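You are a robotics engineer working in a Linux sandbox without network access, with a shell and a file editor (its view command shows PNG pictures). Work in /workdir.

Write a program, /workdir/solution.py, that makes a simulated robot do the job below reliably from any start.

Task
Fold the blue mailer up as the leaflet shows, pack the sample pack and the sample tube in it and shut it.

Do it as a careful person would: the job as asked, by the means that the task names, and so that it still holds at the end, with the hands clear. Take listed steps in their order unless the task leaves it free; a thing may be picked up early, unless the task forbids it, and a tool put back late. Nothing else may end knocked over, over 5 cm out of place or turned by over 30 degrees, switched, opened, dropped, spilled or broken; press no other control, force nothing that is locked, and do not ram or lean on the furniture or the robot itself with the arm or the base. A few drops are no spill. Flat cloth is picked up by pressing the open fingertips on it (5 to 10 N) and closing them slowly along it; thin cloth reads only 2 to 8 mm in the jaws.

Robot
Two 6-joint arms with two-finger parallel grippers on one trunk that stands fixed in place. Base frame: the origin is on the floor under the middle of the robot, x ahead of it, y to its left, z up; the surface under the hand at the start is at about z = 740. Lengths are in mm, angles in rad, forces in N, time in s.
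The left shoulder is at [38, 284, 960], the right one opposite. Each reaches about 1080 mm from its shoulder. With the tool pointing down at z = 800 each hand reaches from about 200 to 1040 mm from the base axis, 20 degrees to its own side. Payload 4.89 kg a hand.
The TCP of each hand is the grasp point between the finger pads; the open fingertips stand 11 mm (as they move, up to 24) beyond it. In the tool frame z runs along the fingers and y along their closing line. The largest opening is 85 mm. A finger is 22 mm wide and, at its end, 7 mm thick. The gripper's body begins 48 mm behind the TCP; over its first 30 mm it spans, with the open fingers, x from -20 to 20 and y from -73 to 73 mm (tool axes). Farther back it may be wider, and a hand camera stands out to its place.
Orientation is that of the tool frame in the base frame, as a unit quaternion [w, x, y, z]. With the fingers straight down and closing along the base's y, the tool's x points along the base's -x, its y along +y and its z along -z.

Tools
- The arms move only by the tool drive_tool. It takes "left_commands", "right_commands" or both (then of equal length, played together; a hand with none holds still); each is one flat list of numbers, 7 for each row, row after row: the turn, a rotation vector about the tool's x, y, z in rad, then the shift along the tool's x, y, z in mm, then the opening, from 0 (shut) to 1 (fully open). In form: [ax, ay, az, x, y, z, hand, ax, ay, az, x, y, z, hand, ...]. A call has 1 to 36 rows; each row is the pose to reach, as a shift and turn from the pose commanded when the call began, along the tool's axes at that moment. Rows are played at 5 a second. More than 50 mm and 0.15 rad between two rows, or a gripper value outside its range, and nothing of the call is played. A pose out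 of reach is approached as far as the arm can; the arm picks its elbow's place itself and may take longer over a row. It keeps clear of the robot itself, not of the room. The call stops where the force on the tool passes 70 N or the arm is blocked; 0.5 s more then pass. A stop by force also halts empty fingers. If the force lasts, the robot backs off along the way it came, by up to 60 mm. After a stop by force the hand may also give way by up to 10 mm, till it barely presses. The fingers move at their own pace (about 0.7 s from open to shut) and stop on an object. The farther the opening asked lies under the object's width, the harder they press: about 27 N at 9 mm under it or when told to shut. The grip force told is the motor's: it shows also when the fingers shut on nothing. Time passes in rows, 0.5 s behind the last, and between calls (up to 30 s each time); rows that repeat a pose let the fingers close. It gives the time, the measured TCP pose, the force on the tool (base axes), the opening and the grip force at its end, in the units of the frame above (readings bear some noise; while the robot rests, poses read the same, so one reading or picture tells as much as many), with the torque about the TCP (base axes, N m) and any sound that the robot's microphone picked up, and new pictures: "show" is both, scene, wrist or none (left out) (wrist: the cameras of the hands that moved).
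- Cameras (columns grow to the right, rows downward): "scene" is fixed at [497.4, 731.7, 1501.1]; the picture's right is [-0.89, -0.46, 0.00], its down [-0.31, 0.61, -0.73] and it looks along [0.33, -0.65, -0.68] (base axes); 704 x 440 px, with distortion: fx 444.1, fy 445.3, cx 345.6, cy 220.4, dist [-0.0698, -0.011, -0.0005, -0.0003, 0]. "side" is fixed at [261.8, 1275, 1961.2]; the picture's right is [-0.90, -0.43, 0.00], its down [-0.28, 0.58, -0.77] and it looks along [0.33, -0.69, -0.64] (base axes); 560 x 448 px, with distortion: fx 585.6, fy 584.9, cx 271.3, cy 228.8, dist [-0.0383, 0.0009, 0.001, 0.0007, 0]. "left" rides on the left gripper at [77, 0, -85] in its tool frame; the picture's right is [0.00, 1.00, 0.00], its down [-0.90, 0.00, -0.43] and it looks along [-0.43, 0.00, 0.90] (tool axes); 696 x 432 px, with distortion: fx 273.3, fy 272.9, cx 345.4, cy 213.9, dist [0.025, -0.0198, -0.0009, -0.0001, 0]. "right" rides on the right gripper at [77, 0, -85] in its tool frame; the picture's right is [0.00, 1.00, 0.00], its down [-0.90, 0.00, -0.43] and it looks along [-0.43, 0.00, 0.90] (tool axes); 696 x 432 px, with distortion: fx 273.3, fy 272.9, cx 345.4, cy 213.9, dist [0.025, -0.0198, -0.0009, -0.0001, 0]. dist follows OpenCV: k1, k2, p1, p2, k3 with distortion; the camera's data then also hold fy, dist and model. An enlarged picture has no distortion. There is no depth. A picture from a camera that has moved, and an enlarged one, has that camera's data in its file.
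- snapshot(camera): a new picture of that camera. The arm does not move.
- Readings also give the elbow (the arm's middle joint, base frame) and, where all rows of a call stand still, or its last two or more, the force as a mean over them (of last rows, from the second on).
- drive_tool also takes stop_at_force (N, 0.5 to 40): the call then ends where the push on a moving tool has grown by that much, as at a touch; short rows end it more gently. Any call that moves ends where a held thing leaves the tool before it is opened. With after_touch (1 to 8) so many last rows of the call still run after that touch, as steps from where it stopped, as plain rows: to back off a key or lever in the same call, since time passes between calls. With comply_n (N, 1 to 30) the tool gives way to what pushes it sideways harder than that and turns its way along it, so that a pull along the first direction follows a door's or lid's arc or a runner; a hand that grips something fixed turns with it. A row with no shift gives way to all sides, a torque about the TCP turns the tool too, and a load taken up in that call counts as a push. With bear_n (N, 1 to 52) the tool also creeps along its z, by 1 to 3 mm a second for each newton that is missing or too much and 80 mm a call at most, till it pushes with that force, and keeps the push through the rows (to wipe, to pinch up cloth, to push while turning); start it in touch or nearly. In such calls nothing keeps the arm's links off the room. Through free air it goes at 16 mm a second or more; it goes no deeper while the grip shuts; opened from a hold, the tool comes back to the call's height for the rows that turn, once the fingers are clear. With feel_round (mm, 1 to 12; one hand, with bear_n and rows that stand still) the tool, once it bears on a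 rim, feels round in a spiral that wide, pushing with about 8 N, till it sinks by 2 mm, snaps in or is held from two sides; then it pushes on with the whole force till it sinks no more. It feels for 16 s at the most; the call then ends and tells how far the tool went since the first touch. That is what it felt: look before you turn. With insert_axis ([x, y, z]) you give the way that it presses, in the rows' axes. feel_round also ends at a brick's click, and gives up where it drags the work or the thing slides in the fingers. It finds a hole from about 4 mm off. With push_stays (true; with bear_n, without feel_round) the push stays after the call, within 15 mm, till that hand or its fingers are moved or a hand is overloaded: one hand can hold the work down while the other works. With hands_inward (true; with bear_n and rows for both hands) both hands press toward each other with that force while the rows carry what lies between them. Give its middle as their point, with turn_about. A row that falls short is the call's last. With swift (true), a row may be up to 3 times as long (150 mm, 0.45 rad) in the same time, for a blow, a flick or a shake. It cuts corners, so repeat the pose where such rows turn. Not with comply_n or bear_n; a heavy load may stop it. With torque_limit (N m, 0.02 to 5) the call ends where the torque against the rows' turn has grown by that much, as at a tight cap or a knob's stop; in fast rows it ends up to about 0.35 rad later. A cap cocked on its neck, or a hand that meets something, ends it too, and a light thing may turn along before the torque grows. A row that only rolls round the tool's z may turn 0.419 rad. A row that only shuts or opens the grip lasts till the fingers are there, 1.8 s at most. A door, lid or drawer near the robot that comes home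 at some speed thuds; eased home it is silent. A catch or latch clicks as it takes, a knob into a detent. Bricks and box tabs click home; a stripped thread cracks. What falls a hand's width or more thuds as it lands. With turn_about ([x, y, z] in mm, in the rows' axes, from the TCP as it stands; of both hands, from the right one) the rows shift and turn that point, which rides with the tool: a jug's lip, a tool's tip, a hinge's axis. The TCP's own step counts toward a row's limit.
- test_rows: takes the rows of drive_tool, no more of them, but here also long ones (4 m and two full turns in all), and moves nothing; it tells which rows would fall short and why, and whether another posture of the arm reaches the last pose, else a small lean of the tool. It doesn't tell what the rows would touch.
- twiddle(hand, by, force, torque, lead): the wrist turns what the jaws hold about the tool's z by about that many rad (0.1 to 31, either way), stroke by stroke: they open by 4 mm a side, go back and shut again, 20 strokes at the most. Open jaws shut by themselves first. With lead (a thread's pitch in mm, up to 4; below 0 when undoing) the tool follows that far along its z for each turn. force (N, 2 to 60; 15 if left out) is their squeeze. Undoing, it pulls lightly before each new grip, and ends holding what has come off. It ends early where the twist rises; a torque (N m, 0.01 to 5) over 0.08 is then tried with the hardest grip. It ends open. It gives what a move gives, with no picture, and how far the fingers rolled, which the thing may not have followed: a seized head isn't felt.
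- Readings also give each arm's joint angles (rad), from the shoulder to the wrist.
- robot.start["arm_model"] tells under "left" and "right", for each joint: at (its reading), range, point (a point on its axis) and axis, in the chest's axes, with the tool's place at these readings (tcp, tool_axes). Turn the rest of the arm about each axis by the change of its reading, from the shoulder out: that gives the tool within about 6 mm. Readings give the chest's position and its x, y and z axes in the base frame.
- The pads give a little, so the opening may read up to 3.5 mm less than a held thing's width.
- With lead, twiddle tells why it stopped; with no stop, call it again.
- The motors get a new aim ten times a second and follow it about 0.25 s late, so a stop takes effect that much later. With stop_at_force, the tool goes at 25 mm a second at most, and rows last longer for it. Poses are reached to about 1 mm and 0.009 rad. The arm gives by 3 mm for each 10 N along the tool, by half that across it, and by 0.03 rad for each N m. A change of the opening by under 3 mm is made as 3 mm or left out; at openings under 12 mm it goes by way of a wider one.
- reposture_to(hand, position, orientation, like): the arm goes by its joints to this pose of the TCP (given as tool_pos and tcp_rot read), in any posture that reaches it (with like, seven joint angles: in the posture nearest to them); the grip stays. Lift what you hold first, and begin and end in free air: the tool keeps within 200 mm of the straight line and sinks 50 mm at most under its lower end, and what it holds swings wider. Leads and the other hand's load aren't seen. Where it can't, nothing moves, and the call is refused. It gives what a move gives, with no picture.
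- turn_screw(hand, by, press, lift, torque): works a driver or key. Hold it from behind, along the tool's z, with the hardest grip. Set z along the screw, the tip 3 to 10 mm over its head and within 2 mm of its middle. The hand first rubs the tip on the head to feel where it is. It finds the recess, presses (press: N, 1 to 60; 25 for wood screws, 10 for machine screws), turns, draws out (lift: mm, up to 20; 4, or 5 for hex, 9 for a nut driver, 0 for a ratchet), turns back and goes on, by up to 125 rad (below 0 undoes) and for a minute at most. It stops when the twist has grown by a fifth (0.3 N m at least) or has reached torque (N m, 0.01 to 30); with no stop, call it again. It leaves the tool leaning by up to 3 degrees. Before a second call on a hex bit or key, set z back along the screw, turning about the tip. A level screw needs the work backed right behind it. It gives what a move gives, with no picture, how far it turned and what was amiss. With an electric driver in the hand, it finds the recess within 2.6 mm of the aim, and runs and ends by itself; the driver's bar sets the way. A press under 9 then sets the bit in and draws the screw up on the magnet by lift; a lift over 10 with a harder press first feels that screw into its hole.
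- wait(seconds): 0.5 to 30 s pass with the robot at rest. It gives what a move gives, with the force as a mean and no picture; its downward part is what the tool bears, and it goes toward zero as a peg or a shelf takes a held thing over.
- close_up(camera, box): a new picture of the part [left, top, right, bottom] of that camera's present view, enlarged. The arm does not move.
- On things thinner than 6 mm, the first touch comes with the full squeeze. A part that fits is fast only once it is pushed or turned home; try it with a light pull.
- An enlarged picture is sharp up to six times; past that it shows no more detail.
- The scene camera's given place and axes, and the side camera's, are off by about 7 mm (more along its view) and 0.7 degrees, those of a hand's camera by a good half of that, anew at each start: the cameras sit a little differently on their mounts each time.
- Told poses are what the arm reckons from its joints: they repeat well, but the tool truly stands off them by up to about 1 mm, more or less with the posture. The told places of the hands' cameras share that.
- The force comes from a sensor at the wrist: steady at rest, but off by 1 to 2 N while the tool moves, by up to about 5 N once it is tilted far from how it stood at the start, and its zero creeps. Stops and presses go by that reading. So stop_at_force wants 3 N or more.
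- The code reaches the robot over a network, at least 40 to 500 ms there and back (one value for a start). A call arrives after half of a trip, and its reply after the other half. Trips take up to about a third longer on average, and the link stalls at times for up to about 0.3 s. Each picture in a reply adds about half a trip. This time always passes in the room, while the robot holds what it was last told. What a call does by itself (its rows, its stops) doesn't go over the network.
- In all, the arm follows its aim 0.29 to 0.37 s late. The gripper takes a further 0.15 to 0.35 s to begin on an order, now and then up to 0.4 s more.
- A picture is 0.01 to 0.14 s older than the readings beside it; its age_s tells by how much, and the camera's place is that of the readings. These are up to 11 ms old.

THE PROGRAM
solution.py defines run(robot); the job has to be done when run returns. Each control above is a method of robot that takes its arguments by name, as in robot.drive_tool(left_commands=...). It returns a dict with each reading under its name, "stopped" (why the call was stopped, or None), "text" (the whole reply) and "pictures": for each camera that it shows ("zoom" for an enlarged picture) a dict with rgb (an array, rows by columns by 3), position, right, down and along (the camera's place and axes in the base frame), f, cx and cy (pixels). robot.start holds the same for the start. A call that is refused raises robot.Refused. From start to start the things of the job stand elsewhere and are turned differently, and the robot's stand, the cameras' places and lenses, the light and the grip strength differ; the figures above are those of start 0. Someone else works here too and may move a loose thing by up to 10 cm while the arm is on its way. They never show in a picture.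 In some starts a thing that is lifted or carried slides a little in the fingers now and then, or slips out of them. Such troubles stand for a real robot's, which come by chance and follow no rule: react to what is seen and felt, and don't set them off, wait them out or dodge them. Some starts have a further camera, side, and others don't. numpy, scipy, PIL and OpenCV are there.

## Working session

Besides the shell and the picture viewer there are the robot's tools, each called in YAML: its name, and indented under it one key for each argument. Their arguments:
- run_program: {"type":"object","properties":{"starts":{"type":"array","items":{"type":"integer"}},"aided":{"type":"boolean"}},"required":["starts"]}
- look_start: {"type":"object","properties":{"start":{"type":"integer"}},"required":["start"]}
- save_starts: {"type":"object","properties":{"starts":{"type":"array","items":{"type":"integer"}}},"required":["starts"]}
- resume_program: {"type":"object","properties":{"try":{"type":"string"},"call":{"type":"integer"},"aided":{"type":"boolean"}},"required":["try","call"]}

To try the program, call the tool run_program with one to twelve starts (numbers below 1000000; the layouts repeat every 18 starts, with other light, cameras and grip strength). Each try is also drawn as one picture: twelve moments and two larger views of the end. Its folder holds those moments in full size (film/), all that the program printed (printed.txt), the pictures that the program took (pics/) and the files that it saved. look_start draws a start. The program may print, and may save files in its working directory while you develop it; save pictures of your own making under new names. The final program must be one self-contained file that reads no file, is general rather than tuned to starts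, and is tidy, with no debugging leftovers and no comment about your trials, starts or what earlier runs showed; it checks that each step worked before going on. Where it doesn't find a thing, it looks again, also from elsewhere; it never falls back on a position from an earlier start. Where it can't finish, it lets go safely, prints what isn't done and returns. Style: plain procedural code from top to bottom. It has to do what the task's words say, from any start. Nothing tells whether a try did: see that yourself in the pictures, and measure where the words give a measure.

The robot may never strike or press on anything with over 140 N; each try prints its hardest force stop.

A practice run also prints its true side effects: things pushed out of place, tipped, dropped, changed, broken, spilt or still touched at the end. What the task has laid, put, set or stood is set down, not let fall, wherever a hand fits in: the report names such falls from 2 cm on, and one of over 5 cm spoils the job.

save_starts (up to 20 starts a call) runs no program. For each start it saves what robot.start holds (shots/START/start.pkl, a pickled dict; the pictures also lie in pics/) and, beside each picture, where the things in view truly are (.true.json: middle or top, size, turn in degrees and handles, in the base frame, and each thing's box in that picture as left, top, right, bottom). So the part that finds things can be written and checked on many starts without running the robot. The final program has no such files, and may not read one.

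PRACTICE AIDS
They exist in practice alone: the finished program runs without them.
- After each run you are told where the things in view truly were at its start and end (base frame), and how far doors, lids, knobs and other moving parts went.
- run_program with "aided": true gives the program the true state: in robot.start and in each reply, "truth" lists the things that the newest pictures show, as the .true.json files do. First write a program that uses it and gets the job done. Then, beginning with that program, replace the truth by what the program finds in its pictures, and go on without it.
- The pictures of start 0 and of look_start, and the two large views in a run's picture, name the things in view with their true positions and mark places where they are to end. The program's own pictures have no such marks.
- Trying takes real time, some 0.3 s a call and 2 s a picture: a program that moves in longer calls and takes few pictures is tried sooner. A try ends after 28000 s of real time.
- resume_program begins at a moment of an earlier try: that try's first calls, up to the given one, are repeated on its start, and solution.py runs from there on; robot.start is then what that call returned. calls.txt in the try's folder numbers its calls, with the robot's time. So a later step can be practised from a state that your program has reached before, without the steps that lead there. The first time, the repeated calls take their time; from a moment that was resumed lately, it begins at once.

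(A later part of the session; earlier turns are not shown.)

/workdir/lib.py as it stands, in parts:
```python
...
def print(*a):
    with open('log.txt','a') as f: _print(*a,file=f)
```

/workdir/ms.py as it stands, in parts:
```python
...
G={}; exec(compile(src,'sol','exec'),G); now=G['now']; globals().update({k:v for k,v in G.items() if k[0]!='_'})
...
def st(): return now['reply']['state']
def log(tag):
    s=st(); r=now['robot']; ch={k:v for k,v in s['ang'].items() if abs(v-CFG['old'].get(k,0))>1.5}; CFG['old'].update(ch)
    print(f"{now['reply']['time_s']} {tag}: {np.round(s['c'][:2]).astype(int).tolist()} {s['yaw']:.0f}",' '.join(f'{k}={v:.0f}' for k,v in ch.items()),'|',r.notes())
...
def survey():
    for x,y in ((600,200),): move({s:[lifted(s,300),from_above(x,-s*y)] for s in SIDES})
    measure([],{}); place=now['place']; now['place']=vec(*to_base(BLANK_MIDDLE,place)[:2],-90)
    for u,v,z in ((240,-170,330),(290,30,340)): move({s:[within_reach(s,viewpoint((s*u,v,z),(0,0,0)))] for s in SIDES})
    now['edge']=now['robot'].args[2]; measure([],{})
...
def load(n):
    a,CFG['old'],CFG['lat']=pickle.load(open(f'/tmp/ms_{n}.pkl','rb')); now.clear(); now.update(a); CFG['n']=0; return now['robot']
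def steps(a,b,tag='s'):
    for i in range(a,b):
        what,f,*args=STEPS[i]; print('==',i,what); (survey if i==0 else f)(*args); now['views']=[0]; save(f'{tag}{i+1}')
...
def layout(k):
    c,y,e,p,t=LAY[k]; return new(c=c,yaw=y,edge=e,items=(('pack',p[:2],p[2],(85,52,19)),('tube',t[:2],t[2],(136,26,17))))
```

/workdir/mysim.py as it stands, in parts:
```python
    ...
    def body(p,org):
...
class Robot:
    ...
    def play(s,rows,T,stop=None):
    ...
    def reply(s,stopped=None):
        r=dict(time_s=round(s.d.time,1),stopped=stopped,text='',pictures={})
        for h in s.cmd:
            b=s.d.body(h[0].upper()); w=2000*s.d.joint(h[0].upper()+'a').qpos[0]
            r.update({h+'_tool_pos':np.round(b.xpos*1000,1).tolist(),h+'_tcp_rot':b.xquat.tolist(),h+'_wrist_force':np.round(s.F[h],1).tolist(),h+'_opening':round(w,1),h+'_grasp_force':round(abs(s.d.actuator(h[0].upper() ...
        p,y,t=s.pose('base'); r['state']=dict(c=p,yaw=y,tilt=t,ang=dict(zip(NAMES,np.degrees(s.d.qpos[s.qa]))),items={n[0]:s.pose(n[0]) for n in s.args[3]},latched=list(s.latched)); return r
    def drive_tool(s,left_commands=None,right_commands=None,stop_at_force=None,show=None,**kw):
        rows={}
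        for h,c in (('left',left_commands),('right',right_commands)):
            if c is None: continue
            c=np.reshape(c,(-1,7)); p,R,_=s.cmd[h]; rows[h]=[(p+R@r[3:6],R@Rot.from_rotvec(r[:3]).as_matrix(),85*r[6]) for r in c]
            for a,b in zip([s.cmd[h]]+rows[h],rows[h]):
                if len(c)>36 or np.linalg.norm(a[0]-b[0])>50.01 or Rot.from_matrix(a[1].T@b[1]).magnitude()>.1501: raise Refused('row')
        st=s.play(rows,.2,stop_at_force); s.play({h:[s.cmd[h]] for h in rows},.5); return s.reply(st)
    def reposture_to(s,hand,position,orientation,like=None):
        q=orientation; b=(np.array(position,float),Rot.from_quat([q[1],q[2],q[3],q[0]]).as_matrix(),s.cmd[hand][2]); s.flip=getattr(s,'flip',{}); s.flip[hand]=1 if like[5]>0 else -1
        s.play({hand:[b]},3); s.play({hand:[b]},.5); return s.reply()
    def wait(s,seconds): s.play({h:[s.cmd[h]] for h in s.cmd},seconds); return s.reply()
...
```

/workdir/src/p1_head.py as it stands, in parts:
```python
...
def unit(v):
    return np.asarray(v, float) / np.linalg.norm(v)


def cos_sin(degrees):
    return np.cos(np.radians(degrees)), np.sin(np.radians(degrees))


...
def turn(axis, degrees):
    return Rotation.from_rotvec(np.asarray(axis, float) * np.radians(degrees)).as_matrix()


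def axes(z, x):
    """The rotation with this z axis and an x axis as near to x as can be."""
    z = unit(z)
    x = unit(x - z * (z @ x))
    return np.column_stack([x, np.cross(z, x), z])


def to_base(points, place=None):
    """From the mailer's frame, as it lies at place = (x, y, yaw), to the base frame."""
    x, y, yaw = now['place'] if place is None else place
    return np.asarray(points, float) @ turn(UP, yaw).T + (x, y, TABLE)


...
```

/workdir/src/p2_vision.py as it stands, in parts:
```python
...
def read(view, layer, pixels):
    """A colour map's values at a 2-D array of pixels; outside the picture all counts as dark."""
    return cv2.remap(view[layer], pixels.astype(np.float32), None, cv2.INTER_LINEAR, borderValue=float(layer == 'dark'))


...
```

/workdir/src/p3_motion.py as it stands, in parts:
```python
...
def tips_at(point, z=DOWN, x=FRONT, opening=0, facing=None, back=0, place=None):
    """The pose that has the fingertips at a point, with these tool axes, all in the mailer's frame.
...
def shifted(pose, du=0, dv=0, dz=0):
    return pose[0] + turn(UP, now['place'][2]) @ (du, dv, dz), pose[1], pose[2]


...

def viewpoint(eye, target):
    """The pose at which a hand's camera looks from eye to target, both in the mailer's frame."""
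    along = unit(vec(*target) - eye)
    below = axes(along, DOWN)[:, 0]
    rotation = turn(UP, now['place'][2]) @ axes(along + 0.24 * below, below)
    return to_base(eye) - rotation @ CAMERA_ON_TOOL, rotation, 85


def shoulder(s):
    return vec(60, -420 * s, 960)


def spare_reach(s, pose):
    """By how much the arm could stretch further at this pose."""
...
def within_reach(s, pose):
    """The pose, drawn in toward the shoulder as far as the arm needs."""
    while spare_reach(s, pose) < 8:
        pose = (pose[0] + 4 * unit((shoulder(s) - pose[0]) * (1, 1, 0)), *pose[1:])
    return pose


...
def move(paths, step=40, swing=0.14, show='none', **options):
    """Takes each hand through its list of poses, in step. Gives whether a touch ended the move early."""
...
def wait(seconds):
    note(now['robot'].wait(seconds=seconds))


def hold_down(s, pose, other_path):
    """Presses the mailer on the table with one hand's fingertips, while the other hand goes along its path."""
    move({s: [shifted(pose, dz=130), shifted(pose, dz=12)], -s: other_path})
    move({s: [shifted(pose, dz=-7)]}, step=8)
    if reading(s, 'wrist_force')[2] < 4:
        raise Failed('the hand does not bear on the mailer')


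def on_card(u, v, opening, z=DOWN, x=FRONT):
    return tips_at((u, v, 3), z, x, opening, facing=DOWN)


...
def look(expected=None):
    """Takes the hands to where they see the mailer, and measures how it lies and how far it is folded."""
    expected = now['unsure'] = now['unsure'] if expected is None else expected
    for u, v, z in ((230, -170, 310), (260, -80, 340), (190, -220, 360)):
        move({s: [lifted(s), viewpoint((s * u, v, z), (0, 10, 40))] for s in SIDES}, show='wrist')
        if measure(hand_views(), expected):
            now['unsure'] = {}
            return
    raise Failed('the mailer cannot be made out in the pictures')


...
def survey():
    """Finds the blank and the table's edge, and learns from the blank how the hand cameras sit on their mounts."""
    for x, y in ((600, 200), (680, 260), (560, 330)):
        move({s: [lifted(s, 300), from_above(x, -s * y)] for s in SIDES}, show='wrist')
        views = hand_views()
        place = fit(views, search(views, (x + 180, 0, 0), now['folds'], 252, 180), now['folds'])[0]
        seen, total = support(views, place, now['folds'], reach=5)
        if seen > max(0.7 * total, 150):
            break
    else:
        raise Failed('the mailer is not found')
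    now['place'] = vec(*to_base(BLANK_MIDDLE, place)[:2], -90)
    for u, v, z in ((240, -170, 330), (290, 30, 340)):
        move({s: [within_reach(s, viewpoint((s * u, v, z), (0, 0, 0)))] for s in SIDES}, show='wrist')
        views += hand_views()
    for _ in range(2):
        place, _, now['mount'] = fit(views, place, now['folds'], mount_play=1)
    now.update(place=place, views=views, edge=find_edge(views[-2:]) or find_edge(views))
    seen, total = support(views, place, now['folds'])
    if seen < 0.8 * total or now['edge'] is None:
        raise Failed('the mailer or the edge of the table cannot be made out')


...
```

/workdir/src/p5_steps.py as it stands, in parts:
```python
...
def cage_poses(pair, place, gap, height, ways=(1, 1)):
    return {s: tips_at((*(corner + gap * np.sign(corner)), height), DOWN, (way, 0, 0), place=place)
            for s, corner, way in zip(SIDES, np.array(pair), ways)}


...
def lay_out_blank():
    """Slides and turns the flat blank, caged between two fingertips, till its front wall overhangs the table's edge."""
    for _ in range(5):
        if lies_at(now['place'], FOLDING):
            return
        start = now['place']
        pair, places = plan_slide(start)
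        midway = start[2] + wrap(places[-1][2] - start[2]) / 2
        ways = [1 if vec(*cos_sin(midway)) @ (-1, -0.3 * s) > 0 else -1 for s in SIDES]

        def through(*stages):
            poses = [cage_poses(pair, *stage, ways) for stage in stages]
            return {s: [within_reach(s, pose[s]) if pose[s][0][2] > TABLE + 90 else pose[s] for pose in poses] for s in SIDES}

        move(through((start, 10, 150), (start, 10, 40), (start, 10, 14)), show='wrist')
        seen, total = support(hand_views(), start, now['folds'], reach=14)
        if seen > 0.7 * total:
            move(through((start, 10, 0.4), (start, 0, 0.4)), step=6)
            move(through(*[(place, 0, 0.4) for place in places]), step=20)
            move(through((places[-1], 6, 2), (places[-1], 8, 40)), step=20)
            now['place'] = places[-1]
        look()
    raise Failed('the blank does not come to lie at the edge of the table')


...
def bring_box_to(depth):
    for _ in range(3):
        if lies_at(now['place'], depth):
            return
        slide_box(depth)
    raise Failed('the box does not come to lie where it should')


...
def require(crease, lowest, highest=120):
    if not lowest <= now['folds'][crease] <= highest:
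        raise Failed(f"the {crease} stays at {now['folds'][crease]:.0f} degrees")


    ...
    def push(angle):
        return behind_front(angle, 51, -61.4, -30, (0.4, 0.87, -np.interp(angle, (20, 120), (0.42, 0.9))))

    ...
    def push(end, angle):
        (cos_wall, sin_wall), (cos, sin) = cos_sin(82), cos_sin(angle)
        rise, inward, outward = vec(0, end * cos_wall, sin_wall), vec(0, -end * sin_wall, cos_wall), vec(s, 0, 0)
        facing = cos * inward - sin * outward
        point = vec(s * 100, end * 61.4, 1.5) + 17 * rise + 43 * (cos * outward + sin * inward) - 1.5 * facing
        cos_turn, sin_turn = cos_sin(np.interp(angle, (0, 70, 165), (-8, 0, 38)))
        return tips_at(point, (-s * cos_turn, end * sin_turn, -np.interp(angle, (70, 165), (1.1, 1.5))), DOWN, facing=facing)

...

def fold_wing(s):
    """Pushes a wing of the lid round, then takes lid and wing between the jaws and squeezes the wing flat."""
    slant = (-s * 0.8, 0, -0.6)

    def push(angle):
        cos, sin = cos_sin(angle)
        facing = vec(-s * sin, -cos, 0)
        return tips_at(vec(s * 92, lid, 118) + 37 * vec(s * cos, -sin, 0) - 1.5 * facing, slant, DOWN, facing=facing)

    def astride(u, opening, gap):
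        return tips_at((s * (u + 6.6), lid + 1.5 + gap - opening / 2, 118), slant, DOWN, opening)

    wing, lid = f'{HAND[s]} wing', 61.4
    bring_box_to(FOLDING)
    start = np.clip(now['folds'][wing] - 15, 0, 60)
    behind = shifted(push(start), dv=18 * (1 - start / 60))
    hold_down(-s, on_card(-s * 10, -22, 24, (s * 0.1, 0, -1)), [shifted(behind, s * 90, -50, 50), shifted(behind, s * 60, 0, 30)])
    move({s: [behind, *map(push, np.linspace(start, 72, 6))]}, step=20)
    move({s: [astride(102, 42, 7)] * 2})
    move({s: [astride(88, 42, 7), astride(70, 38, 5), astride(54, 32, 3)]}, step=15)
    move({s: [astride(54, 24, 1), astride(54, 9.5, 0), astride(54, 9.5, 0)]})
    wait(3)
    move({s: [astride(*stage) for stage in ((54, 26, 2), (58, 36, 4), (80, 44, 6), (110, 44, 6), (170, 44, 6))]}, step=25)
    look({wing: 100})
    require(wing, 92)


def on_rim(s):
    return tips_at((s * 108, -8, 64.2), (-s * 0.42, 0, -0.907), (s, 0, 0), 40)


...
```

View /tmp/f.png

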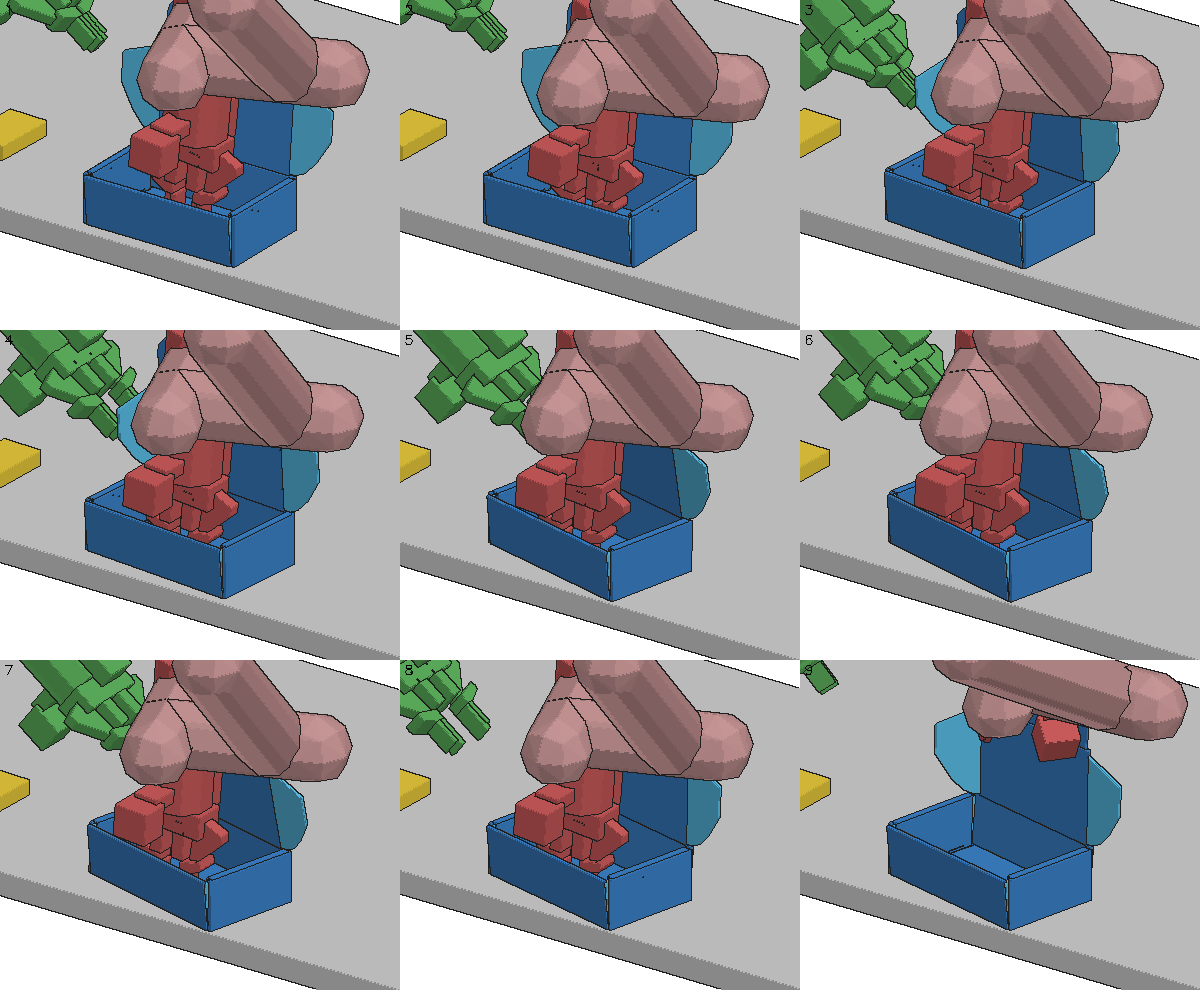

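```bash
cd /workdir; python - <<'E'
p='src/p5_steps.py'; t=open(p).read()
t=t.replace('''    wing, lid = f'{HAND[s]} wing', 61.4
    bring_box_to(FOLDING)
''','''    wing = f'{HAND[s]} wing'
    bring_box_to(FOLDING)
    lid = 61.4 + 63 * cos_sin(now['folds']['back wall'])[0] + 53.5 * cos_sin(now['folds']['back wall'] + now['folds']['lid'])[0]
''')
t=t.replace("hold_down(-s, on_card(-s * 10, -22, 24, (s * 0.1, 0, -1)), [shifted(behind, s * 90, -50, 50), shifted(behind, s * 60, 0, 30)])","hold_down(-s, on_card(-s * 18, -22, 44), [shifted(behind, s * 90, -50, 50), shifted(behind, s * 60, 0, 30)])")
t=t.replace("behind = shifted(push(start), dv=18 * (1 - start / 60))","behind = shifted(push(start), dv=22 * (1 - start / 60))")
open(p,'w').write(t)
E
cat > m1.py <<'E'
from ms import *
r=load('s13'); CFG['verbose']=True; print(now['folds'])
try: steps(13,19)
except Failed as e: print(e); log('x')
print(st()['items'])
E
timeout 560 python m1.py 2>&1 | cut -c1-400 | sed -E 's/ (lbe|lfe|rbe|rfe)-[a-z]+:[0-9.]+//g'
```

```text
{'front wall': np.float64(84.45456540966504), 'back wall': np.float64(84.45382000772598), 'lid': np.float64(-0.04479653041450189), 'tuck': np.float64(-0.0039181634910998376), 'left front ear': np.float64(89.78197226818874), 'left back ear': np.float64(89.78199386474337), 'left wing': np.float64(-0.0022941881689141873), 'left outer wall': np.float64(89.90779575593712), 'left wall top': np.float64(8
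== 13 fold the left wing
308.8   1 hold_down:514: [712, 0] -90  |
309.9   2 hold_down:515: [712, 0] -90  | Rapad-base:12 Rbpad-base:12
312.6   3 fold_wing:1075: [712, 0] -90 bw=92 lid=12 llw=37 | Lbback-llw:6 Rapad-base:10 Rbody-tf:0.5 Rbpad-base:10 bw-liw:0.9 bw-lwt:3 bw-riw:0.9 bw-rwt:3
313.5   4 fold_wing:1076: [711, 1] -89 tf=-2 llw=39 | Lbback-llw:7 Rapad-base:12 Rbody-tf:2 Rbpad-base:14 bw-liw:1.2 bw-lwt:4 bw-riw:1.2 bw-rwt:4
315.0   5 fold_wing:1077: [710, -29] -96 lid=10 tf=0 llw=96 | Lbback-llw:0.4 Lbpad-llw:20 Rapad-base:21 Rbody-tf:1.0 Rbpad-base:15 bw-liw:1.0 bw-lwt:3 bw-riw:1.0 bw-rwt:3
316.1   6 fold_wing:1078: [710, -29] -96 bw=85 lid=7 | Lbpad-llw:14 Rapad-base:14 Rbpad-base:6 bw-lwt:0.3 bw-rwt:0.3
319.1   7 fold_wing:1079: [710, -29] -96  | Lbpad-llw:12 Rapad-base:14 Rbpad-base:6
321.2   8 fold_wing:1080: [709, -29] -95 lid=4 llw=55 | Lbpad-llw:13 Rapad-base:17 Rbpad-base:10 bw-liw:0.4 bw-lwt:2 bw-riw:0.4 bw-rwt:2
324.1   9 look:563: [709, -29] -95 llw=53 |
324.1 look: [709, -29] -95  | 
the left wing stays at 53 degrees
324.1 x: [709, -29] -95  | 
{'pack': (array([780.        , 306.        , 749.49954127]), np.float64(178.0), np.float64(0.0)), 'tube': (array([ 969.        , -342.        ,  748.49954127]), np.float64(23.0), np.float64(0.0))}
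```

```bash
cd /workdir; ls runs; cut -c1-260 runs/025*/log.txt | sed -n 1,200p | grep -n -i -A3 "wing\|straddled\|pinched" | head -80
```

```text
002_start17
003_start16
004_start16
005_start16
006_start16
007_start16
008_start16
009_start16
010_start16
011_start16
012_start16
013_start16
014_start16
015_start16
016_start16
017_start16
018_start16
019_start1
019_start10
019_start34
019_start5
020_start16
021_start16
022_start16
023_start16
024_start16
025_start16
026_start0
026_start12
026_start15
026_start16
026_start22
026_start27
16:[24] 338.9 pinched: ([662.0, -1.0], -90.0, 0)  | lF=[-1, -1, 14] w=24 rF=[-1, 0, 0] w=10 e=6
17-[27] 341.8 open: ([662.0, -1.0], -90.0, 0)  | lF=[-1, 0, 13] w=24 rF=[0, 0, -1] w=24 e=6
18-[30] 345.8 pressed: ([662.0, -1.0], -90.0, 0)  | lF=[0, 1, 13] w=24 rF=[3, -5, 26] w=0 e=11
19-[33] 351.9 box: ([662.0, -1.0], -90.0, 0)  | lF=[0, 1, -1] w=85 rF=[0, 0, 0] w=85 e=2
--
21:[36] 359.7 wing -1 72: ([662.0, -1.0], -90.0, 0) llw=61 lid=8 | lF=[-3, 3, -2] w=0 rF=[2, -3, 13] w=25 e=6
22:[39] 362.6 straddled: ([662.0, -1.0], -90.0, 0) llw=145 lid=-1 | lF=[-2, -1, -2] w=32 rF=[2, -2, 13] w=25 e=6
23:[41] 364.2 pinched: ([662.0, -1.0], -90.0, 0) llw=172 lid=0 | lF=[-1, 1, 0] w=8 rF=[2, -2, 13] w=25 e=6
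24-[43] 370.5 free: ([662.0, -1.0], -90.0, 0) llw=100 | lF=[0, 0, -2] w=44 rF=[3, -2, 13] w=25 e=6
25:[45] 374.8 wing L: ([662.0, -1.0], -90.0, 0)  | lF=[0, 1, -1] w=85 rF=[0, 0, -1] w=85 e=1
26-   items [('sample pack', [906.0, 374.0, 749.0], 177.0, 0), ('sample tube', [719.0, -324.0, 748.0], -150.0, 0)]
27:[48] 382.6 wing 1 72: ([652.0, -1.0], -98.0, 0) rlw=16 lid=9 | lF=[-3, -5, 12] w=26 rF=[7, 5, 2] w=0 e=5
28:[51] 386.2 straddled: ([646.0, -2.0], -104.0, 0) rlw=6 lid=11 | lF=[-3, -5, 10] w=25 rF=[4, 3, 0] w=32 e=4
29:[53] 387.8 pinched: ([646.0, -2.0], -104.0, 0) lid=6 | lF=[-3, -4, 10] w=25 rF=[1, 1, 0] w=10 e=4
30-[55] 394.2 free: ([645.0, -6.0], -108.0, 0) rlw=4 lid=1 | lF=[0, -3, 9] w=24 rF=[0, 0, -1] w=44 e=3
31:[57] 398.7 wings: ([645.0, -6.0], -108.0, 0)  | lF=[0, 0, -1] w=85 rF=[0, 1, 0] w=85 e=2
32-   items [('sample pack', [906.0, 374.0, 749.0], 177.0, 0), ('sample tube', [719.0, -324.0, 748.0], -150.0, 0)]
33-[58] 401.4 hover: ([645.0, -6.0], -108.0, 0)  | lF=[0, 1, -1] w=85 rF=[0, 0, 0] w=85 e=2
34-  STOP stopped in row 2 (right hand): the held thing left the tool; the commanded pose is now the measured one
```

```bash
cd /workdir; python - <<'E'
p='src/p5_steps.py'; t=open(p).read()
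old=t[t.index("def fold_wing(s):"):t.index("def on_rim(s):")]
new='''def fold_wing(s):
    """Pushes a wing of the lid round, then takes lid and wing between the jaws and squeezes the wing flat."""
    def push(angle):
        cos, sin = cos_sin(angle)
        facing = vec(-s * sin, -cos, 0)
        return tips_at(vec(s * 92, 59, 118) + 37 * vec(s * cos, -sin, 0) - 1.5 * facing, slant, DOWN, facing=facing)

    def astride(u, opening, gap):
        return tips_at((s * (u + 6.6), 62.9 + gap - opening / 2, 118), slant, DOWN, opening)

    wing, slant = f'{HAND[s]} wing', (-s * 0.8, 0, -0.6)
    bring_box_to(FOLDING)
    start = np.clip(now['folds'][wing] - 15, 0, 60)
    leaning_back = max(0, 2.1 * (90 - now['folds']['back wall']) - now['folds']['lid'])
    behind = shifted(push(start), dv=20 * (1 - start / 60) + leaning_back)
    hold_down(-s, on_card(-s * 18, -24, 44), [shifted(behind, s * 90, -50, 50), shifted(behind, s * 60, 0, 30)])
    move({s: [behind, *map(push, np.linspace(start, 72, 6))]}, step=20)
    move({s: [astride(102, 42, 7)] * 2})
    move({s: [astride(88, 42, 7), astride(70, 38, 5), astride(54, 32, 3)]}, step=15)
    move({s: [astride(54, 24, 1), astride(54, 9.5, 0), astride(54, 9.5, 0)]})
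    wait(3)
    move({s: [astride(*stage) for stage in ((54, 26, 2), (58, 36, 4), (80, 44, 6), (110, 44, 6), (170, 44, 6))]}, step=25)
    look({wing: 100})
    require(wing, 92)


'''
t=t.replace(old,new)
open(p,'w').write(t)
E
timeout 560 python m1.py 2>&1 | cut -c1-400 | sed -E 's/ (lbe|lfe|rbe|rfe)-[a-z]+:[0-9.]+//g' | tail -n +2
```

```text
== 13 fold the left wing
308.8   1 hold_down:514: [712, 0] -90  |
309.9   2 hold_down:515: [712, 0] -90  | Rapad-base:12 Rbpad-base:12
312.6   3 fold_wing:1073: [712, 0] -90 bw=92 lid=9 llw=62 | Lbback-llw:4 Lbpad-llw:5 Rapad-base:12 Rbpad-base:10 bw-liw:0.9 bw-lwt:2 bw-riw:0.9 bw-rwt:2
313.5   4 fold_wing:1074: [712, 0] -90 lid=7 llw=70 | Lbpad-llw:5 Rapad-base:10 Rbpad-base:10 bw-liw:0.3 bw-lwt:2 bw-riw:0.3 bw-rwt:2
315.0   5 fold_wing:1075: [712, 0] -90 bw=87 lid=3 llw=142 | Lapad-lid:2 Lbpad-llw:7 Rapad-base:10 Rbpad-base:10 bw-lwt:1.1 bw-rwt:1.1
316.1   6 fold_wing:1076: [712, 0] -90 bw=88 llw=169 | Lapad-lid:6 Lbpad-llw:4 Rapad-base:10 Rbpad-base:10
319.1   7 fold_wing:1077: [712, 0] -90  | Lapad-lid:4 Lbpad-llw:3 Rapad-base:10 Rbpad-base:10
321.2   8 fold_wing:1078: [712, 0] -90 bw=84 llw=96 | Lapad-lid:2 Lbpad-llw:2 Rapad-base:10 Rbpad-base:10
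324.1   9 look:563: [712, 0] -90 llw=94 |
324.1 look: [712, 0] -90  | 
== 14 fold the right wing
326.8   10 hold_down:514: [712, 0] -90  |
327.9   11 hold_down:515: [712, 0] -90 llw=92 | Lapad-base:12 Lbpad-base:12
330.6   12 fold_wing:1073: [712, 0] -90 bw=92 lid=10 rlw=61 | Lapad-base:10 Lbpad-base:12 Raback-rlw:4 Rapad-rlw:5 bw-liw:0.8 bw-lwt:2 bw-riw:0.8 bw-rwt:2
331.5   13 fold_wing:1074: [712, 0] -90 lid=8 rlw=69 | Lapad-base:10 Lbpad-base:10 Rapad-rlw:6 bw-liw:0.5 bw-lwt:2 bw-riw:0.5 bw-rwt:2
333.0   14 fold_wing:1075: [712, 0] -90 bw=86 lid=4 rlw=142 | Lapad-base:10 Lbpad-base:10 Rapad-rlw:7 Rbpad-lid:2 bw-lwt:1.2 bw-rwt:1.2
334.1   15 fold_wing:1076: [712, 0] -90 bw=88 rlw=169 | Lapad-base:10 Lbpad-base:10 Rapad-rlw:4 Rbpad-lid:6
337.1   16 fold_wing:1077: [712, 0] -90 llw=90 | Lapad-base:10 Lbpad-base:10 Rapad-rlw:3 Rbpad-lid:4
339.2   17 fold_wing:1078: [712, 0] -90 bw=84 rlw=96 | Lapad-base:10 Lbpad-base:10 Rapad-rlw:2 Rbpad-lid:2
342.1   18 look:563: [712, 0] -90 rlw=94 |
342.1 look: [712, 0] -90  | 
== 15 pack the tube
344.6   19 pick_up:634: [712, 0] -90  | WARN{'right reach': 10.47}
345.9   20 pick_up:637: [712, 0] -90 rlw=92 | WARN{'right reach': 11.27}
347.0   21 pick_up:637: [712, 0] -90  | WARN{'right reach': 10.77}
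348.6   22 pick_up:646: [712, 0] -90  |
350.1   23 pick_up:648: [712, 0] -90  | Rapad-tube:18 Rbpad-tube:18
350.6   24 pick_up:649: [712, 0] -90  | Rapad-tube:18 Rbpad-tube:18
351.5   25 pick_up:652: [712, 0] -90  | Rapad-tube:18 Rbpad-tube:18 WARN{'right reach': 11.84}
355.4   26 pack:744: [712, 0] -90 rlw=90 | Rapad-tube:18 Rbpad-tube:18
356.5   27 pack:753: [712, 0] -90  | Rapad-tube:18 Rbpad-tube:18
360.2   28 pack:753: [712, 0] -90  | Rapad-tube:18 Rbpad-tube:18
361.7   29 pack:754: [712, 0] -90  | Rapad-tube:18 Rbpad-tube:18
362.8   30 set_opening:505: [712, 0] -90  | Rapad-tube:4 Rbpad-tube:3 base-tube:0.2
365.7   31 pack:757: [712, 0] -90  | base-tube:0.2
367.8   32 look:563: [712, 0] -90  | base-tube:0.2
367.8 look: [712, 0] -90  | 
== 16 pack the pack
370.1   33 pick_up:634: [712, 0] -90  | base-tube:0.2
371.4   34 pick_up:637: [712, 0] -90  | base-tube:0.2
372.5   35 pick_up:637: [712, 0] -90  | base-tube:0.2
373.9   36 pick_up:646: [712, 0] -90  | base-tube:0.2
375.4   37 pick_up:648: [712, 0] -90  | Lapad-pack:15 Lbpad-pack:15 base-tube:0.2
375.9   38 pick_up:649: [712, 0] -90  | Lapad-pack:15 Lbpad-pack:15 base-tube:0.2
376.8   39 pick_up:652: [712, 0] -90  | Lapad-pack:15 Lbpad-pack:15 base-tube:0.2
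380.3   40 pack:744: [712, 0] -90  | Lapad-pack:15 Lbpad-pack:15 base-tube:0.2
381.4   41 pack:753: [712, 0] -90  | Lapad-pack:15 Lbpad-pack:15 base-tube:0.2
384.7   42 pack:753: [712, 0] -90  | Lapad-pack:15 Lbpad-pack:15 base-tube:0.2
386.2   43 pack:754: [712, 0] -90  | Lapad-pack:15 Lbpad-pack:15 base-tube:0.2
387.3   44 set_opening:505: [712, 0] -90  | Lapad-pack:0.6 Lbpad-pack:0.6 base-pack:0.3 base-tube:0.2
389.6   45 pack:757: [712, 0] -90  | base-pack:0.3 base-tube:0.2
391.7   46 look:563: [712, 0] -90  | base-pack:0.3 base-tube:0.2
391.7 look: [712, 0] -90  | 
== 17 fold the tuck flap
394.2   47 hold_down:514: [712, 0] -90  | base-pack:0.3 base-tube:0.2
395.3   48 hold_down:515: [712, 0] -90  | Lapad-lwt:10 Lbpad-lwt:10 base-pack:0.3 base-tube:0.2
396.2   49 fold_tuck:1102: [712, 0] -90  | Lapad-lwt:8 Lbpad-lwt:8 base-pack:0.3 base-tube:0.2
397.1   50 fold_tuck:1103: [712, 0] -90 bw=86 tf=-2 | Lapad-lwt:8 Lbpad-lwt:8 Rapad-tf:10 Rbpad-tf:10 base-pack:0.3 base-tube:0.2
400.8   51 fold_tuck:1106: [712, 0] -90 bw=84 lid=7 tf=92 | Lapad-lwt:8 Lbpad-lwt:8 Rapad-tf:11 Rbpad-tf:15 base-pack:0.3 base-tube:0.2
402.5   52 fold_tuck:1107: [712, 0] -90 tf=50 | Lapad-lwt:8 Lbpad-lwt:8 Rapad-tf:11 Rbpad-tf:14 base-pack:0.3 base-tube:0.2
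403.8   53 set_opening:505: [712, 0] -90 lid=4 tf=45 | Lapad-lwt:8 Lbpad-lwt:8 Rbpad-tf:0.2 base-pack:0.3 base-tube:0.2
404.7   54 fold_tuck:1109: [712, 0] -90  | Lapad-lwt:8 Lbpad-lwt:8 base-pack:0.3 base-tube:0.2
407.4   55 look:563: [712, 0] -90  | base-pack:0.3 base-tube:0.2
407.4 look: [712, 0] -90  | 
== 18 shut the lid
410.5   56 hold_down:514: [712, 0] -90  | Rapad-tf:0.8 base-pack:0.4 base-tube:0.2
411.6   57 hold_down:515: [712, 0] -90  | Lapad-lwt:10 Lbpad-lwt:10 Rapad-tf:0.2 base-pack:0.3 base-tube:0.2
412.5   58 shut_lid:1133: [712, 0] -90 bw=88 tf=52 | Lapad-lwt:8 Lbpad-lwt:8 Rapad-tf:1.3 base-pack:0.3 base-tube:0.2
413.4   59 shut_lid:1133: [712, 0] -90 lid=7 tf=66 | Lapad-lwt:8 Lbpad-lwt:8 Rapad-tf:2 base-pack:0.3 base-tube:0.2
414.3   60 shut_lid:1133: [712, 0] -90 bw=91 lid=9 tf=81 | Lapad-lwt:8 Lbpad-lwt:8 Rapad-tf:5 base-pack:0.3 base-tube:0.2
415.4   61 shut_lid:1133: [712, 0] -90 lid=18 tf=92 | Lapad-lwt:8 Lbpad-lwt:8 Rapad-tf:6 base-pack:0.3 base-tube:0.2 bw-lwt:0.9 bw-rwt:0.9
416.7   62 shut_lid:1133: [712, 0] -90 lid=33 tf=102 | Lapad-lwt:8 Lbpad-lwt:8 Rapad-tf:6 base-pack:0.3 base-tube:0.2 bw-lwt:0.6 bw-rwt:0.6
417.8   63 shut_lid:1133: [712, 0] -90 lid=48 tf=108 | Lapad-lwt:8 Lbpad-lwt:8 Rapad-tf:6 base-pack:0.3 base-tube:0.2
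418.7   64 shut_lid:1133: [712, 0] -90 bw=86 lid=62 tf=104 | Lapad-lwt:8 Lbpad-lwt:8 Rapad-tf:5 base-pack:0.3 base-tube:0.2
419.6   65 shut_lid:1133: [712, 0] -90 lid=68 | Lapad-lwt:8 Lbpad-lwt:8 Rapad-tf:5 base-pack:0.3 base-tube:0.2
420.5   66 shut_lid:1133: [712, 0] -90 lid=73 tf=99 | Lapad-lwt:8 Lbpad-lwt:8 Rapad-tf:4 Rbpad-lid:0.4 base-pack:0.3 base-tube:0.2
423.2   67 shut_lid:1134: [712, 0] -90 bw=89 lid=93 tf=86 | Lapad-lwt:8 Lbpad-lwt:8 Rapad-tf:3 Rbpad-lid:4 base-pack:0.5 base-tf:0.9 base-tube:0.4 fw-tf:4
431.2   68 shut_lid:1135: [712, 0] -90  | Lapad-lwt:8 Lbpad-lwt:8 Rbpad-lid:2 base-pack:0.3 base-tf:0.8 base-tube:0.2 fw-tf:2
432.3   69 shut_lid:1136: [712, 0] -90  | Lapad-lwt:8 Lbpad-lwt:8 base-pack:0.3 base-tube:0.2 fw-tf:2
434.8   70 look:563: [712, -1] -90  | base-pack:0.3 base-tube:0.2 fw-tf:2
434.8 look: [712, -1] -90  | 
{'pack': (array([698.67559711, -20.63585087, 752.49900662]), np.float64(90.01603119674337), np.float64(5.915117333884395e-06)), 'tube': (array([746.42732249,   7.54234956, 751.49911365]), np.float64(90.0680490444823), np.float64(5.7905745997743736e-06))}
```

```bash
cd /workdir; cat > m2.py <<'E'
from ms import *
import sys
for k in map(int,sys.argv[1:]):
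    print('######',k); r=layout(k); i0=st()['items']; c0=st()['c']
    try: steps(0,4,f'L{k}_')
    except Failed as e: print('FAILED',e); log('x')
    print({n:(np.round(v[0][:2]-i0[n][0][:2]).tolist(),round(v[1]-i0[n][1])) for n,v in st()['items'].items()})
E
(timeout 560 python m2.py 0 4 15 9 > /tmp/a.txt 2>&1 &  timeout 560 python m2.py 17 14 8 2 16 > /tmp/b.txt 2>&1; wait); cat /tmp/a.txt /tmp/b.txt | grep -v "^==" | cut -c1-330
```

```text
###### 0
1.9 look: [823, 76] 140  | 
5.7 look: [823, 76] 140  | 
22.2 look: [763, 58] -176  | Lapad-rfe:0.7 Lbpad-rfe:0.7 Lbpad-row:5 Rapad-lid:0.8 Rapad-llw:7 WARN{'left reach': -83.36, 'arm-arm16': -14.54}
40.9 look: [680, 3] -92  | Lapad-lfe:4 Lbpad-low:1.1 Rapad-lid:2 Rapad-rlw:4 Rbpad-lid:5 WARN{'left reach': -71.16, 'arm-arm16': -1.07, 'right reach': -11.47}
50.4 look: [706, 0] -91  | Lapad-low:5 Lbpad-lfe:3 Rbpad-rbe:3
{'pack': ([0.0, 0.0], 0), 'tube': ([0.0, 0.0], 0)}
###### 4
1.9 look: [820, 30] 32  | 
5.7 look: [820, 30] 32  | 
24.6 look: [820, 30] 32  | Rapad-tube:18 Rbpad-tube:18 WARN{'right reach': -285.77, 'left reach': -59.83, 'arm-arm52': -69.57}
41.3 look: [714, -58] -4  | Lbpad-lid:6 Lbpad-rlw:8 Rapad-lfe:2 Rapad-low:10 Rapad-table:55 Rbpad-table:32 WARN{'left reach': -36.83, 'right reach': -258.28, 'arm-arm52': -40.15, 'arm-arm42': 18.45, 'arm-arm51': 3.51, 'arm-arm61': -34.86}
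59.4 look: [660, -3] -88  | Lbpad-lid:4 Lbpad-llw:0.3 Rapad-row:0.6 Rapad-table:25 Rbpad-rfe:4 Rbpad-table:5 WARN{'right reach': -25.75, 'arm-arm61': -15.94, 'left reach': 3.39}
{'pack': ([0.0, 0.0], 0), 'tube': ([5.0, -67.0], 0)}
###### 15
1.9 look: [710, 154] -101  | 
5.7 look: [710, 154] -101  | 
23.4 look: [710, 154] -101  | Rapad-tube:18 Rbpad-tube:18
35.1 look: [659, 0] -91  | Lapad-lfe:3 Lapad-low:0.7 Lbpad-lfe:2 Rapad-row:2 Rapad-table:33 Rbpad-rbe:2 Rbpad-table:17
{'pack': ([0.0, 0.0], 0), 'tube': ([67.0, -145.0], 0)}
###### 9
1.9 look: [726, 102] -64  | 
5.7 look: [726, 102] -64  | 
23.8 look: [726, 102] -64  | Rapad-tube:18 Rbpad-tube:18
40.7 look: [726, 102] -64  | Lapad-pack:15 Lbpad-pack:15
53.0 look: [668, 0] -88  | Lapad-lbe:15 Lapad-table:43 Lbpad-low:19 Lbpad-table:57 Rapad-rfe:7
62.1 look: [665, 0] -89  | Lapad-lbe:2 Lapad-table:39 Lbpad-table:33 Rapad-rfe:2
{'pack': ([7.0, 63.0], 0), 'tube': ([-9.0, -57.0], 0)}
###### 17
1.9 look: [713, -33] -95  | 
5.7 look: [713, -33] -95  | 
22.2 look: [713, -33] -95  | Lapad-pack:15 Lbpad-pack:15
32.3 look: [665, 0] -91  | Lapad-table:27 Lbpad-lfe:3 Lbpad-table:54 Rapad-row:4 Rbpad-rbe:9
{'pack': ([31.0, 34.0], 0), 'tube': ([0.0, 0.0], 0)}
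###### 14
1.9 look: [769, 3] -131  | 
5.7 look: [769, 3] -131  | 
22.4 look: [769, 3] -131  | Rapad-tube:18 Rbpad-tube:18
39.3 look: [670, 0] -91  | Lapad-lfe:8 Rapad-row:10 Rapad-table:26 Rbpad-rbe:6 Rbpad-table:42
{'pack': ([0.0, 0.0], 0), 'tube': ([28.0, -29.0], 0)}
###### 8
1.9 look: [746, -67] -55  | 
5.7 look: [746, -67] -55  | 
22.4 look: [662, 0] -89  | Lapad-lbe:3 Lbpad-low:3 Rapad-rfe:1.3 Rbpad-rfe:6
{'pack': ([0.0, 0.0], 0), 'tube': ([0.0, 0.0], 0)}
###### 2
1.9 look: [760, 2] -63  | 
5.7 look: [760, 2] -63  | 
16.6 look: [720, 0] -89  | Lapad-lbe:4 Lbpad-low:4 Rapad-rfe:5
{'pack': ([0.0, 0.0], 0), 'tube': ([0.0, 0.0], 0)}
###### 16
1.9 look: [704, 94] -87  | 
5.7 look: [704, 94] -87  | 
15.8 look: [666, 0] -89  | Lapad-lbe:3 Lbpad-low:3 Rapad-rfe:4
{'pack': ([0.0, 0.0], 0), 'tube': ([0.0, 0.0], 0)}
```

```bash
cd /workdir; python - <<'E'
p='src/p3_motion.py'; t=open(p).read()
old=t[t.index("def viewpoint(eye, target):"):t.index("def shoulder(s):")]
new='''def viewpoint(s, eye, target):
    """The pose at which a hand's camera looks from eye to target, both given as if the mailer lay squarely."""
    square = (*(to_base(BLANK_MIDDLE)[:2] - (BLANK_MIDDLE[1], 0)), -90)
    along = unit(vec(*target) - eye)
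    below = axes(along, DOWN)[:, 0]
    rotation = turn(UP, -90) @ axes(along + 0.24 * below, below)
    return within_reach(s, (to_base(eye, square) - rotation @ CAMERA_ON_TOOL, rotation, 85))


'''
t=t.replace(old,new)
t=t.replace("viewpoint((s * u, v, z), (0, 10, 40))","viewpoint(s, (s * u, v, z), (0, 10, 40))")
t=t.replace('''    now['place'] = vec(*to_base(BLANK_MIDDLE, place)[:2], -90)
    for u, v, z in ((240, -170, 330), (290, 30, 340)):
        move({s: [within_reach(s, viewpoint((s * u, v, z), (0, 0, 0)))] for s in SIDES}, show='wrist')
''','''    now['place'] = place
    for u, v, z in ((240, -108, 330), (290, 92, 340)):
        move({s: [viewpoint(s, (s * u, v, z), BLANK_MIDDLE)] for s in SIDES}, show='wrist')
''')
open(p,'w').write(t)
p='ms.py'; t=open(p).read()
t=t.replace('''place=now['place']; now['place']=vec(*to_base(BLANK_MIDDLE,place)[:2],-90)
    for u,v,z in ((240,-170,330),(290,30,340)): move({s:[within_reach(s,viewpoint((s*u,v,z),(0,0,0)))] for s in SIDES})''','''
    for u,v,z in ((240,-108,330),(290,92,340)): move({s:[viewpoint(s,(s*u,v,z),BLANK_MIDDLE)] for s in SIDES})''')
open(p,'w').write(t)
p='mysim.py'; t=open(p).read()
t=t.replace('''        st=s.play(rows,.2,stop_at_force); s.play({h:[s.cmd[h]] for h in rows},.5); return s.reply(st)''','''        st=s.play(rows,.2,stop_at_force)
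        if st:
            for h in s.cmd: b=s.d.body(h[0].upper()); s.cmd[h]=(b.xpos*1000,b.xmat.reshape(3,3).copy(),s.cmd[h][2])
        s.play({h:[s.cmd[h]] for h in rows},.5); return s.reply(st)''')
open(p,'w').write(t)
E
(timeout 560 python m2.py 0 15  > /tmp/a.txt 2>&1 &  timeout 560 python m2.py 4 9 > /tmp/b.txt 2>&1; wait); cat /tmp/a.txt /tmp/b.txt | grep -v "^==" | cut -c1-330
```

```text
###### 0
1.9 look: [823, 76] 140  | 
5.7 look: [823, 76] 140  | 
20.4 look: [763, 58] -176  | Lapad-rfe:0.7 Lbpad-rfe:0.7 Lbpad-row:5 Rapad-lid:0.8 Rapad-llw:7
37.3 look: [680, 3] -92  | Lapad-lfe:3 Rapad-lid:3 Rapad-rlw:2 Rbpad-lid:1.5 WARN{'left reach': 4.65, 'right reach': -11.47}
46.8 look: [706, 0] -91  | Lapad-low:0.6 Lbpad-lfe:3 Rbpad-rbe:2
{'pack': ([0.0, 0.0], 0), 'tube': ([0.0, 0.0], 0)}
###### 15
1.9 look: [710, 154] -101  | 
5.7 look: [710, 154] -101  | 
23.2 look: [710, 154] -101  | Rapad-tube:18 Rbpad-tube:18
35.1 look: [658, 0] -91  | Lapad-lfe:5 Lapad-low:0.5 Lbpad-lfe:3 Rapad-row:3 Rbpad-rbe:2
{'pack': ([0.0, 0.0], 0), 'tube': ([67.0, -145.0], 0)}
###### 4
1.9 look: [820, 30] 32  | 
5.7 look: [820, 30] 32  | 
22.4 look: [820, 30] 32  | Rapad-tube:18 Rbpad-tube:18
36.1 look: [722, -62] -5  | Lbpad-lid:9 Lbpad-rlw:7 Rapad-low:4
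52.4 look: [659, -3] -88  | Lbpad-lid:5 Rapad-rfe:0.2 Rapad-row:0.5 Rbpad-rfe:4 WARN{'left reach': 3.39}
{'pack': ([0.0, 0.0], 0), 'tube': ([5.0, -67.0], 0)}
###### 9
1.9 look: [726, 102] -64  | 
5.7 look: [726, 102] -64  | 
23.4 look: [726, 102] -64  | Rapad-tube:18 Rbpad-tube:18
39.5 look: [726, 102] -64  | Lapad-pack:15 Lbpad-pack:15
52.2 look: [666, 0] -89  | Lapad-lbe:8 Lbpad-low:4 Rapad-rfe:2
{'pack': ([7.0, 63.0], 0), 'tube': ([-9.0, -57.0], 0)}
```

```bash
cd /workdir; cat > m1.py <<'E'
from ms import *
r=layout(0); steps(0,3,'L0_'); CFG['verbose']=True
ps=G['plan_slide']
def plan(place):
    pair,pl=ps(place); print(pair,np.round(place),np.round(pl[-1]),[[round(spare_reach(s,p)) for s,p in cage_poses(pair,q,0,60).items()] for q in [place]+pl[::5]]); return pair,pl
G['plan_slide']=plan
steps(3,4,'L0_')
E
timeout 560 python m1.py 2>&1 | cut -c1-400
```

```text
== 0 find the mailer
1.9 look: [823, 76] 140  | 
5.7 look: [823, 76] 140  | 
== 1 clear the tube out of the way
== 2 clear the pack out of the way
== 3 lay the blank out
((170.5, -70), (-104.5, 245)) [823.  76. 140.] [ 767.   62. -174.] [[219, 194], [220, 200], [242, 190], [283, 131], [306, 71]]
10.6   4 lay_out_blank:817: [823, 76] 140  | 
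12.3   5 lay_out_blank:820: [823, 76] 140  | 
16.4   6 lay_out_blank:821: [763, 58] -176  | Lapad-rfe:0.7 Lbpad-rfe:0.7 Lbpad-row:5 Rapad-lid:0.8 Rapad-llw:7
17.5   7 lay_out_blank:822: [763, 58] -176  | 
20.4   8 look:564: [763, 58] -176  | 
20.4 look: [763, 58] -176  | 
((-170.5, -70), (104.5, 245)) [ 763.   58. -176.] [678.   2. -92.] [[8, 264], [7, 260], [52, 216], [117, 156], [182, 92], [240, 30], [315, 6]]
23.5   9 lay_out_blank:817: [763, 58] -176  |  WARN{'left reach': 4.65}
25.2   10 lay_out_blank:820: [763, 58] -176  |  WARN{'left reach': 7.32}
31.5   11 lay_out_blank:821: [680, 3] -92  | Lapad-lfe:3 Rapad-lid:3 Rapad-rlw:2 Rbpad-lid:1.5 WARN{'right reach': 10.93}
32.6   12 lay_out_blank:822: [680, 3] -92  |  WARN{'right reach': 4.19}
37.3   13 look:564: [680, 3] -92  |  WARN{'right reach': -11.47}
37.3 look: [680, 3] -92  | 
((-170.5, -70), (170.5, 70)) [680.   3. -92.] [711.  -0. -90.] [[312, 193], [303, 183]]
40.0   14 lay_out_blank:817: [680, 3] -92  | 
41.7   15 lay_out_blank:820: [680, 3] -92  | 
43.2   16 lay_out_blank:821: [706, 0] -91  | Lapad-low:0.6 Lbpad-lfe:3 Rbpad-rbe:2
44.3   17 lay_out_blank:822: [706, 0] -91  | 
46.8   18 look:564: [706, 0] -91  | 
46.8 look: [706, 0] -91  | 
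```

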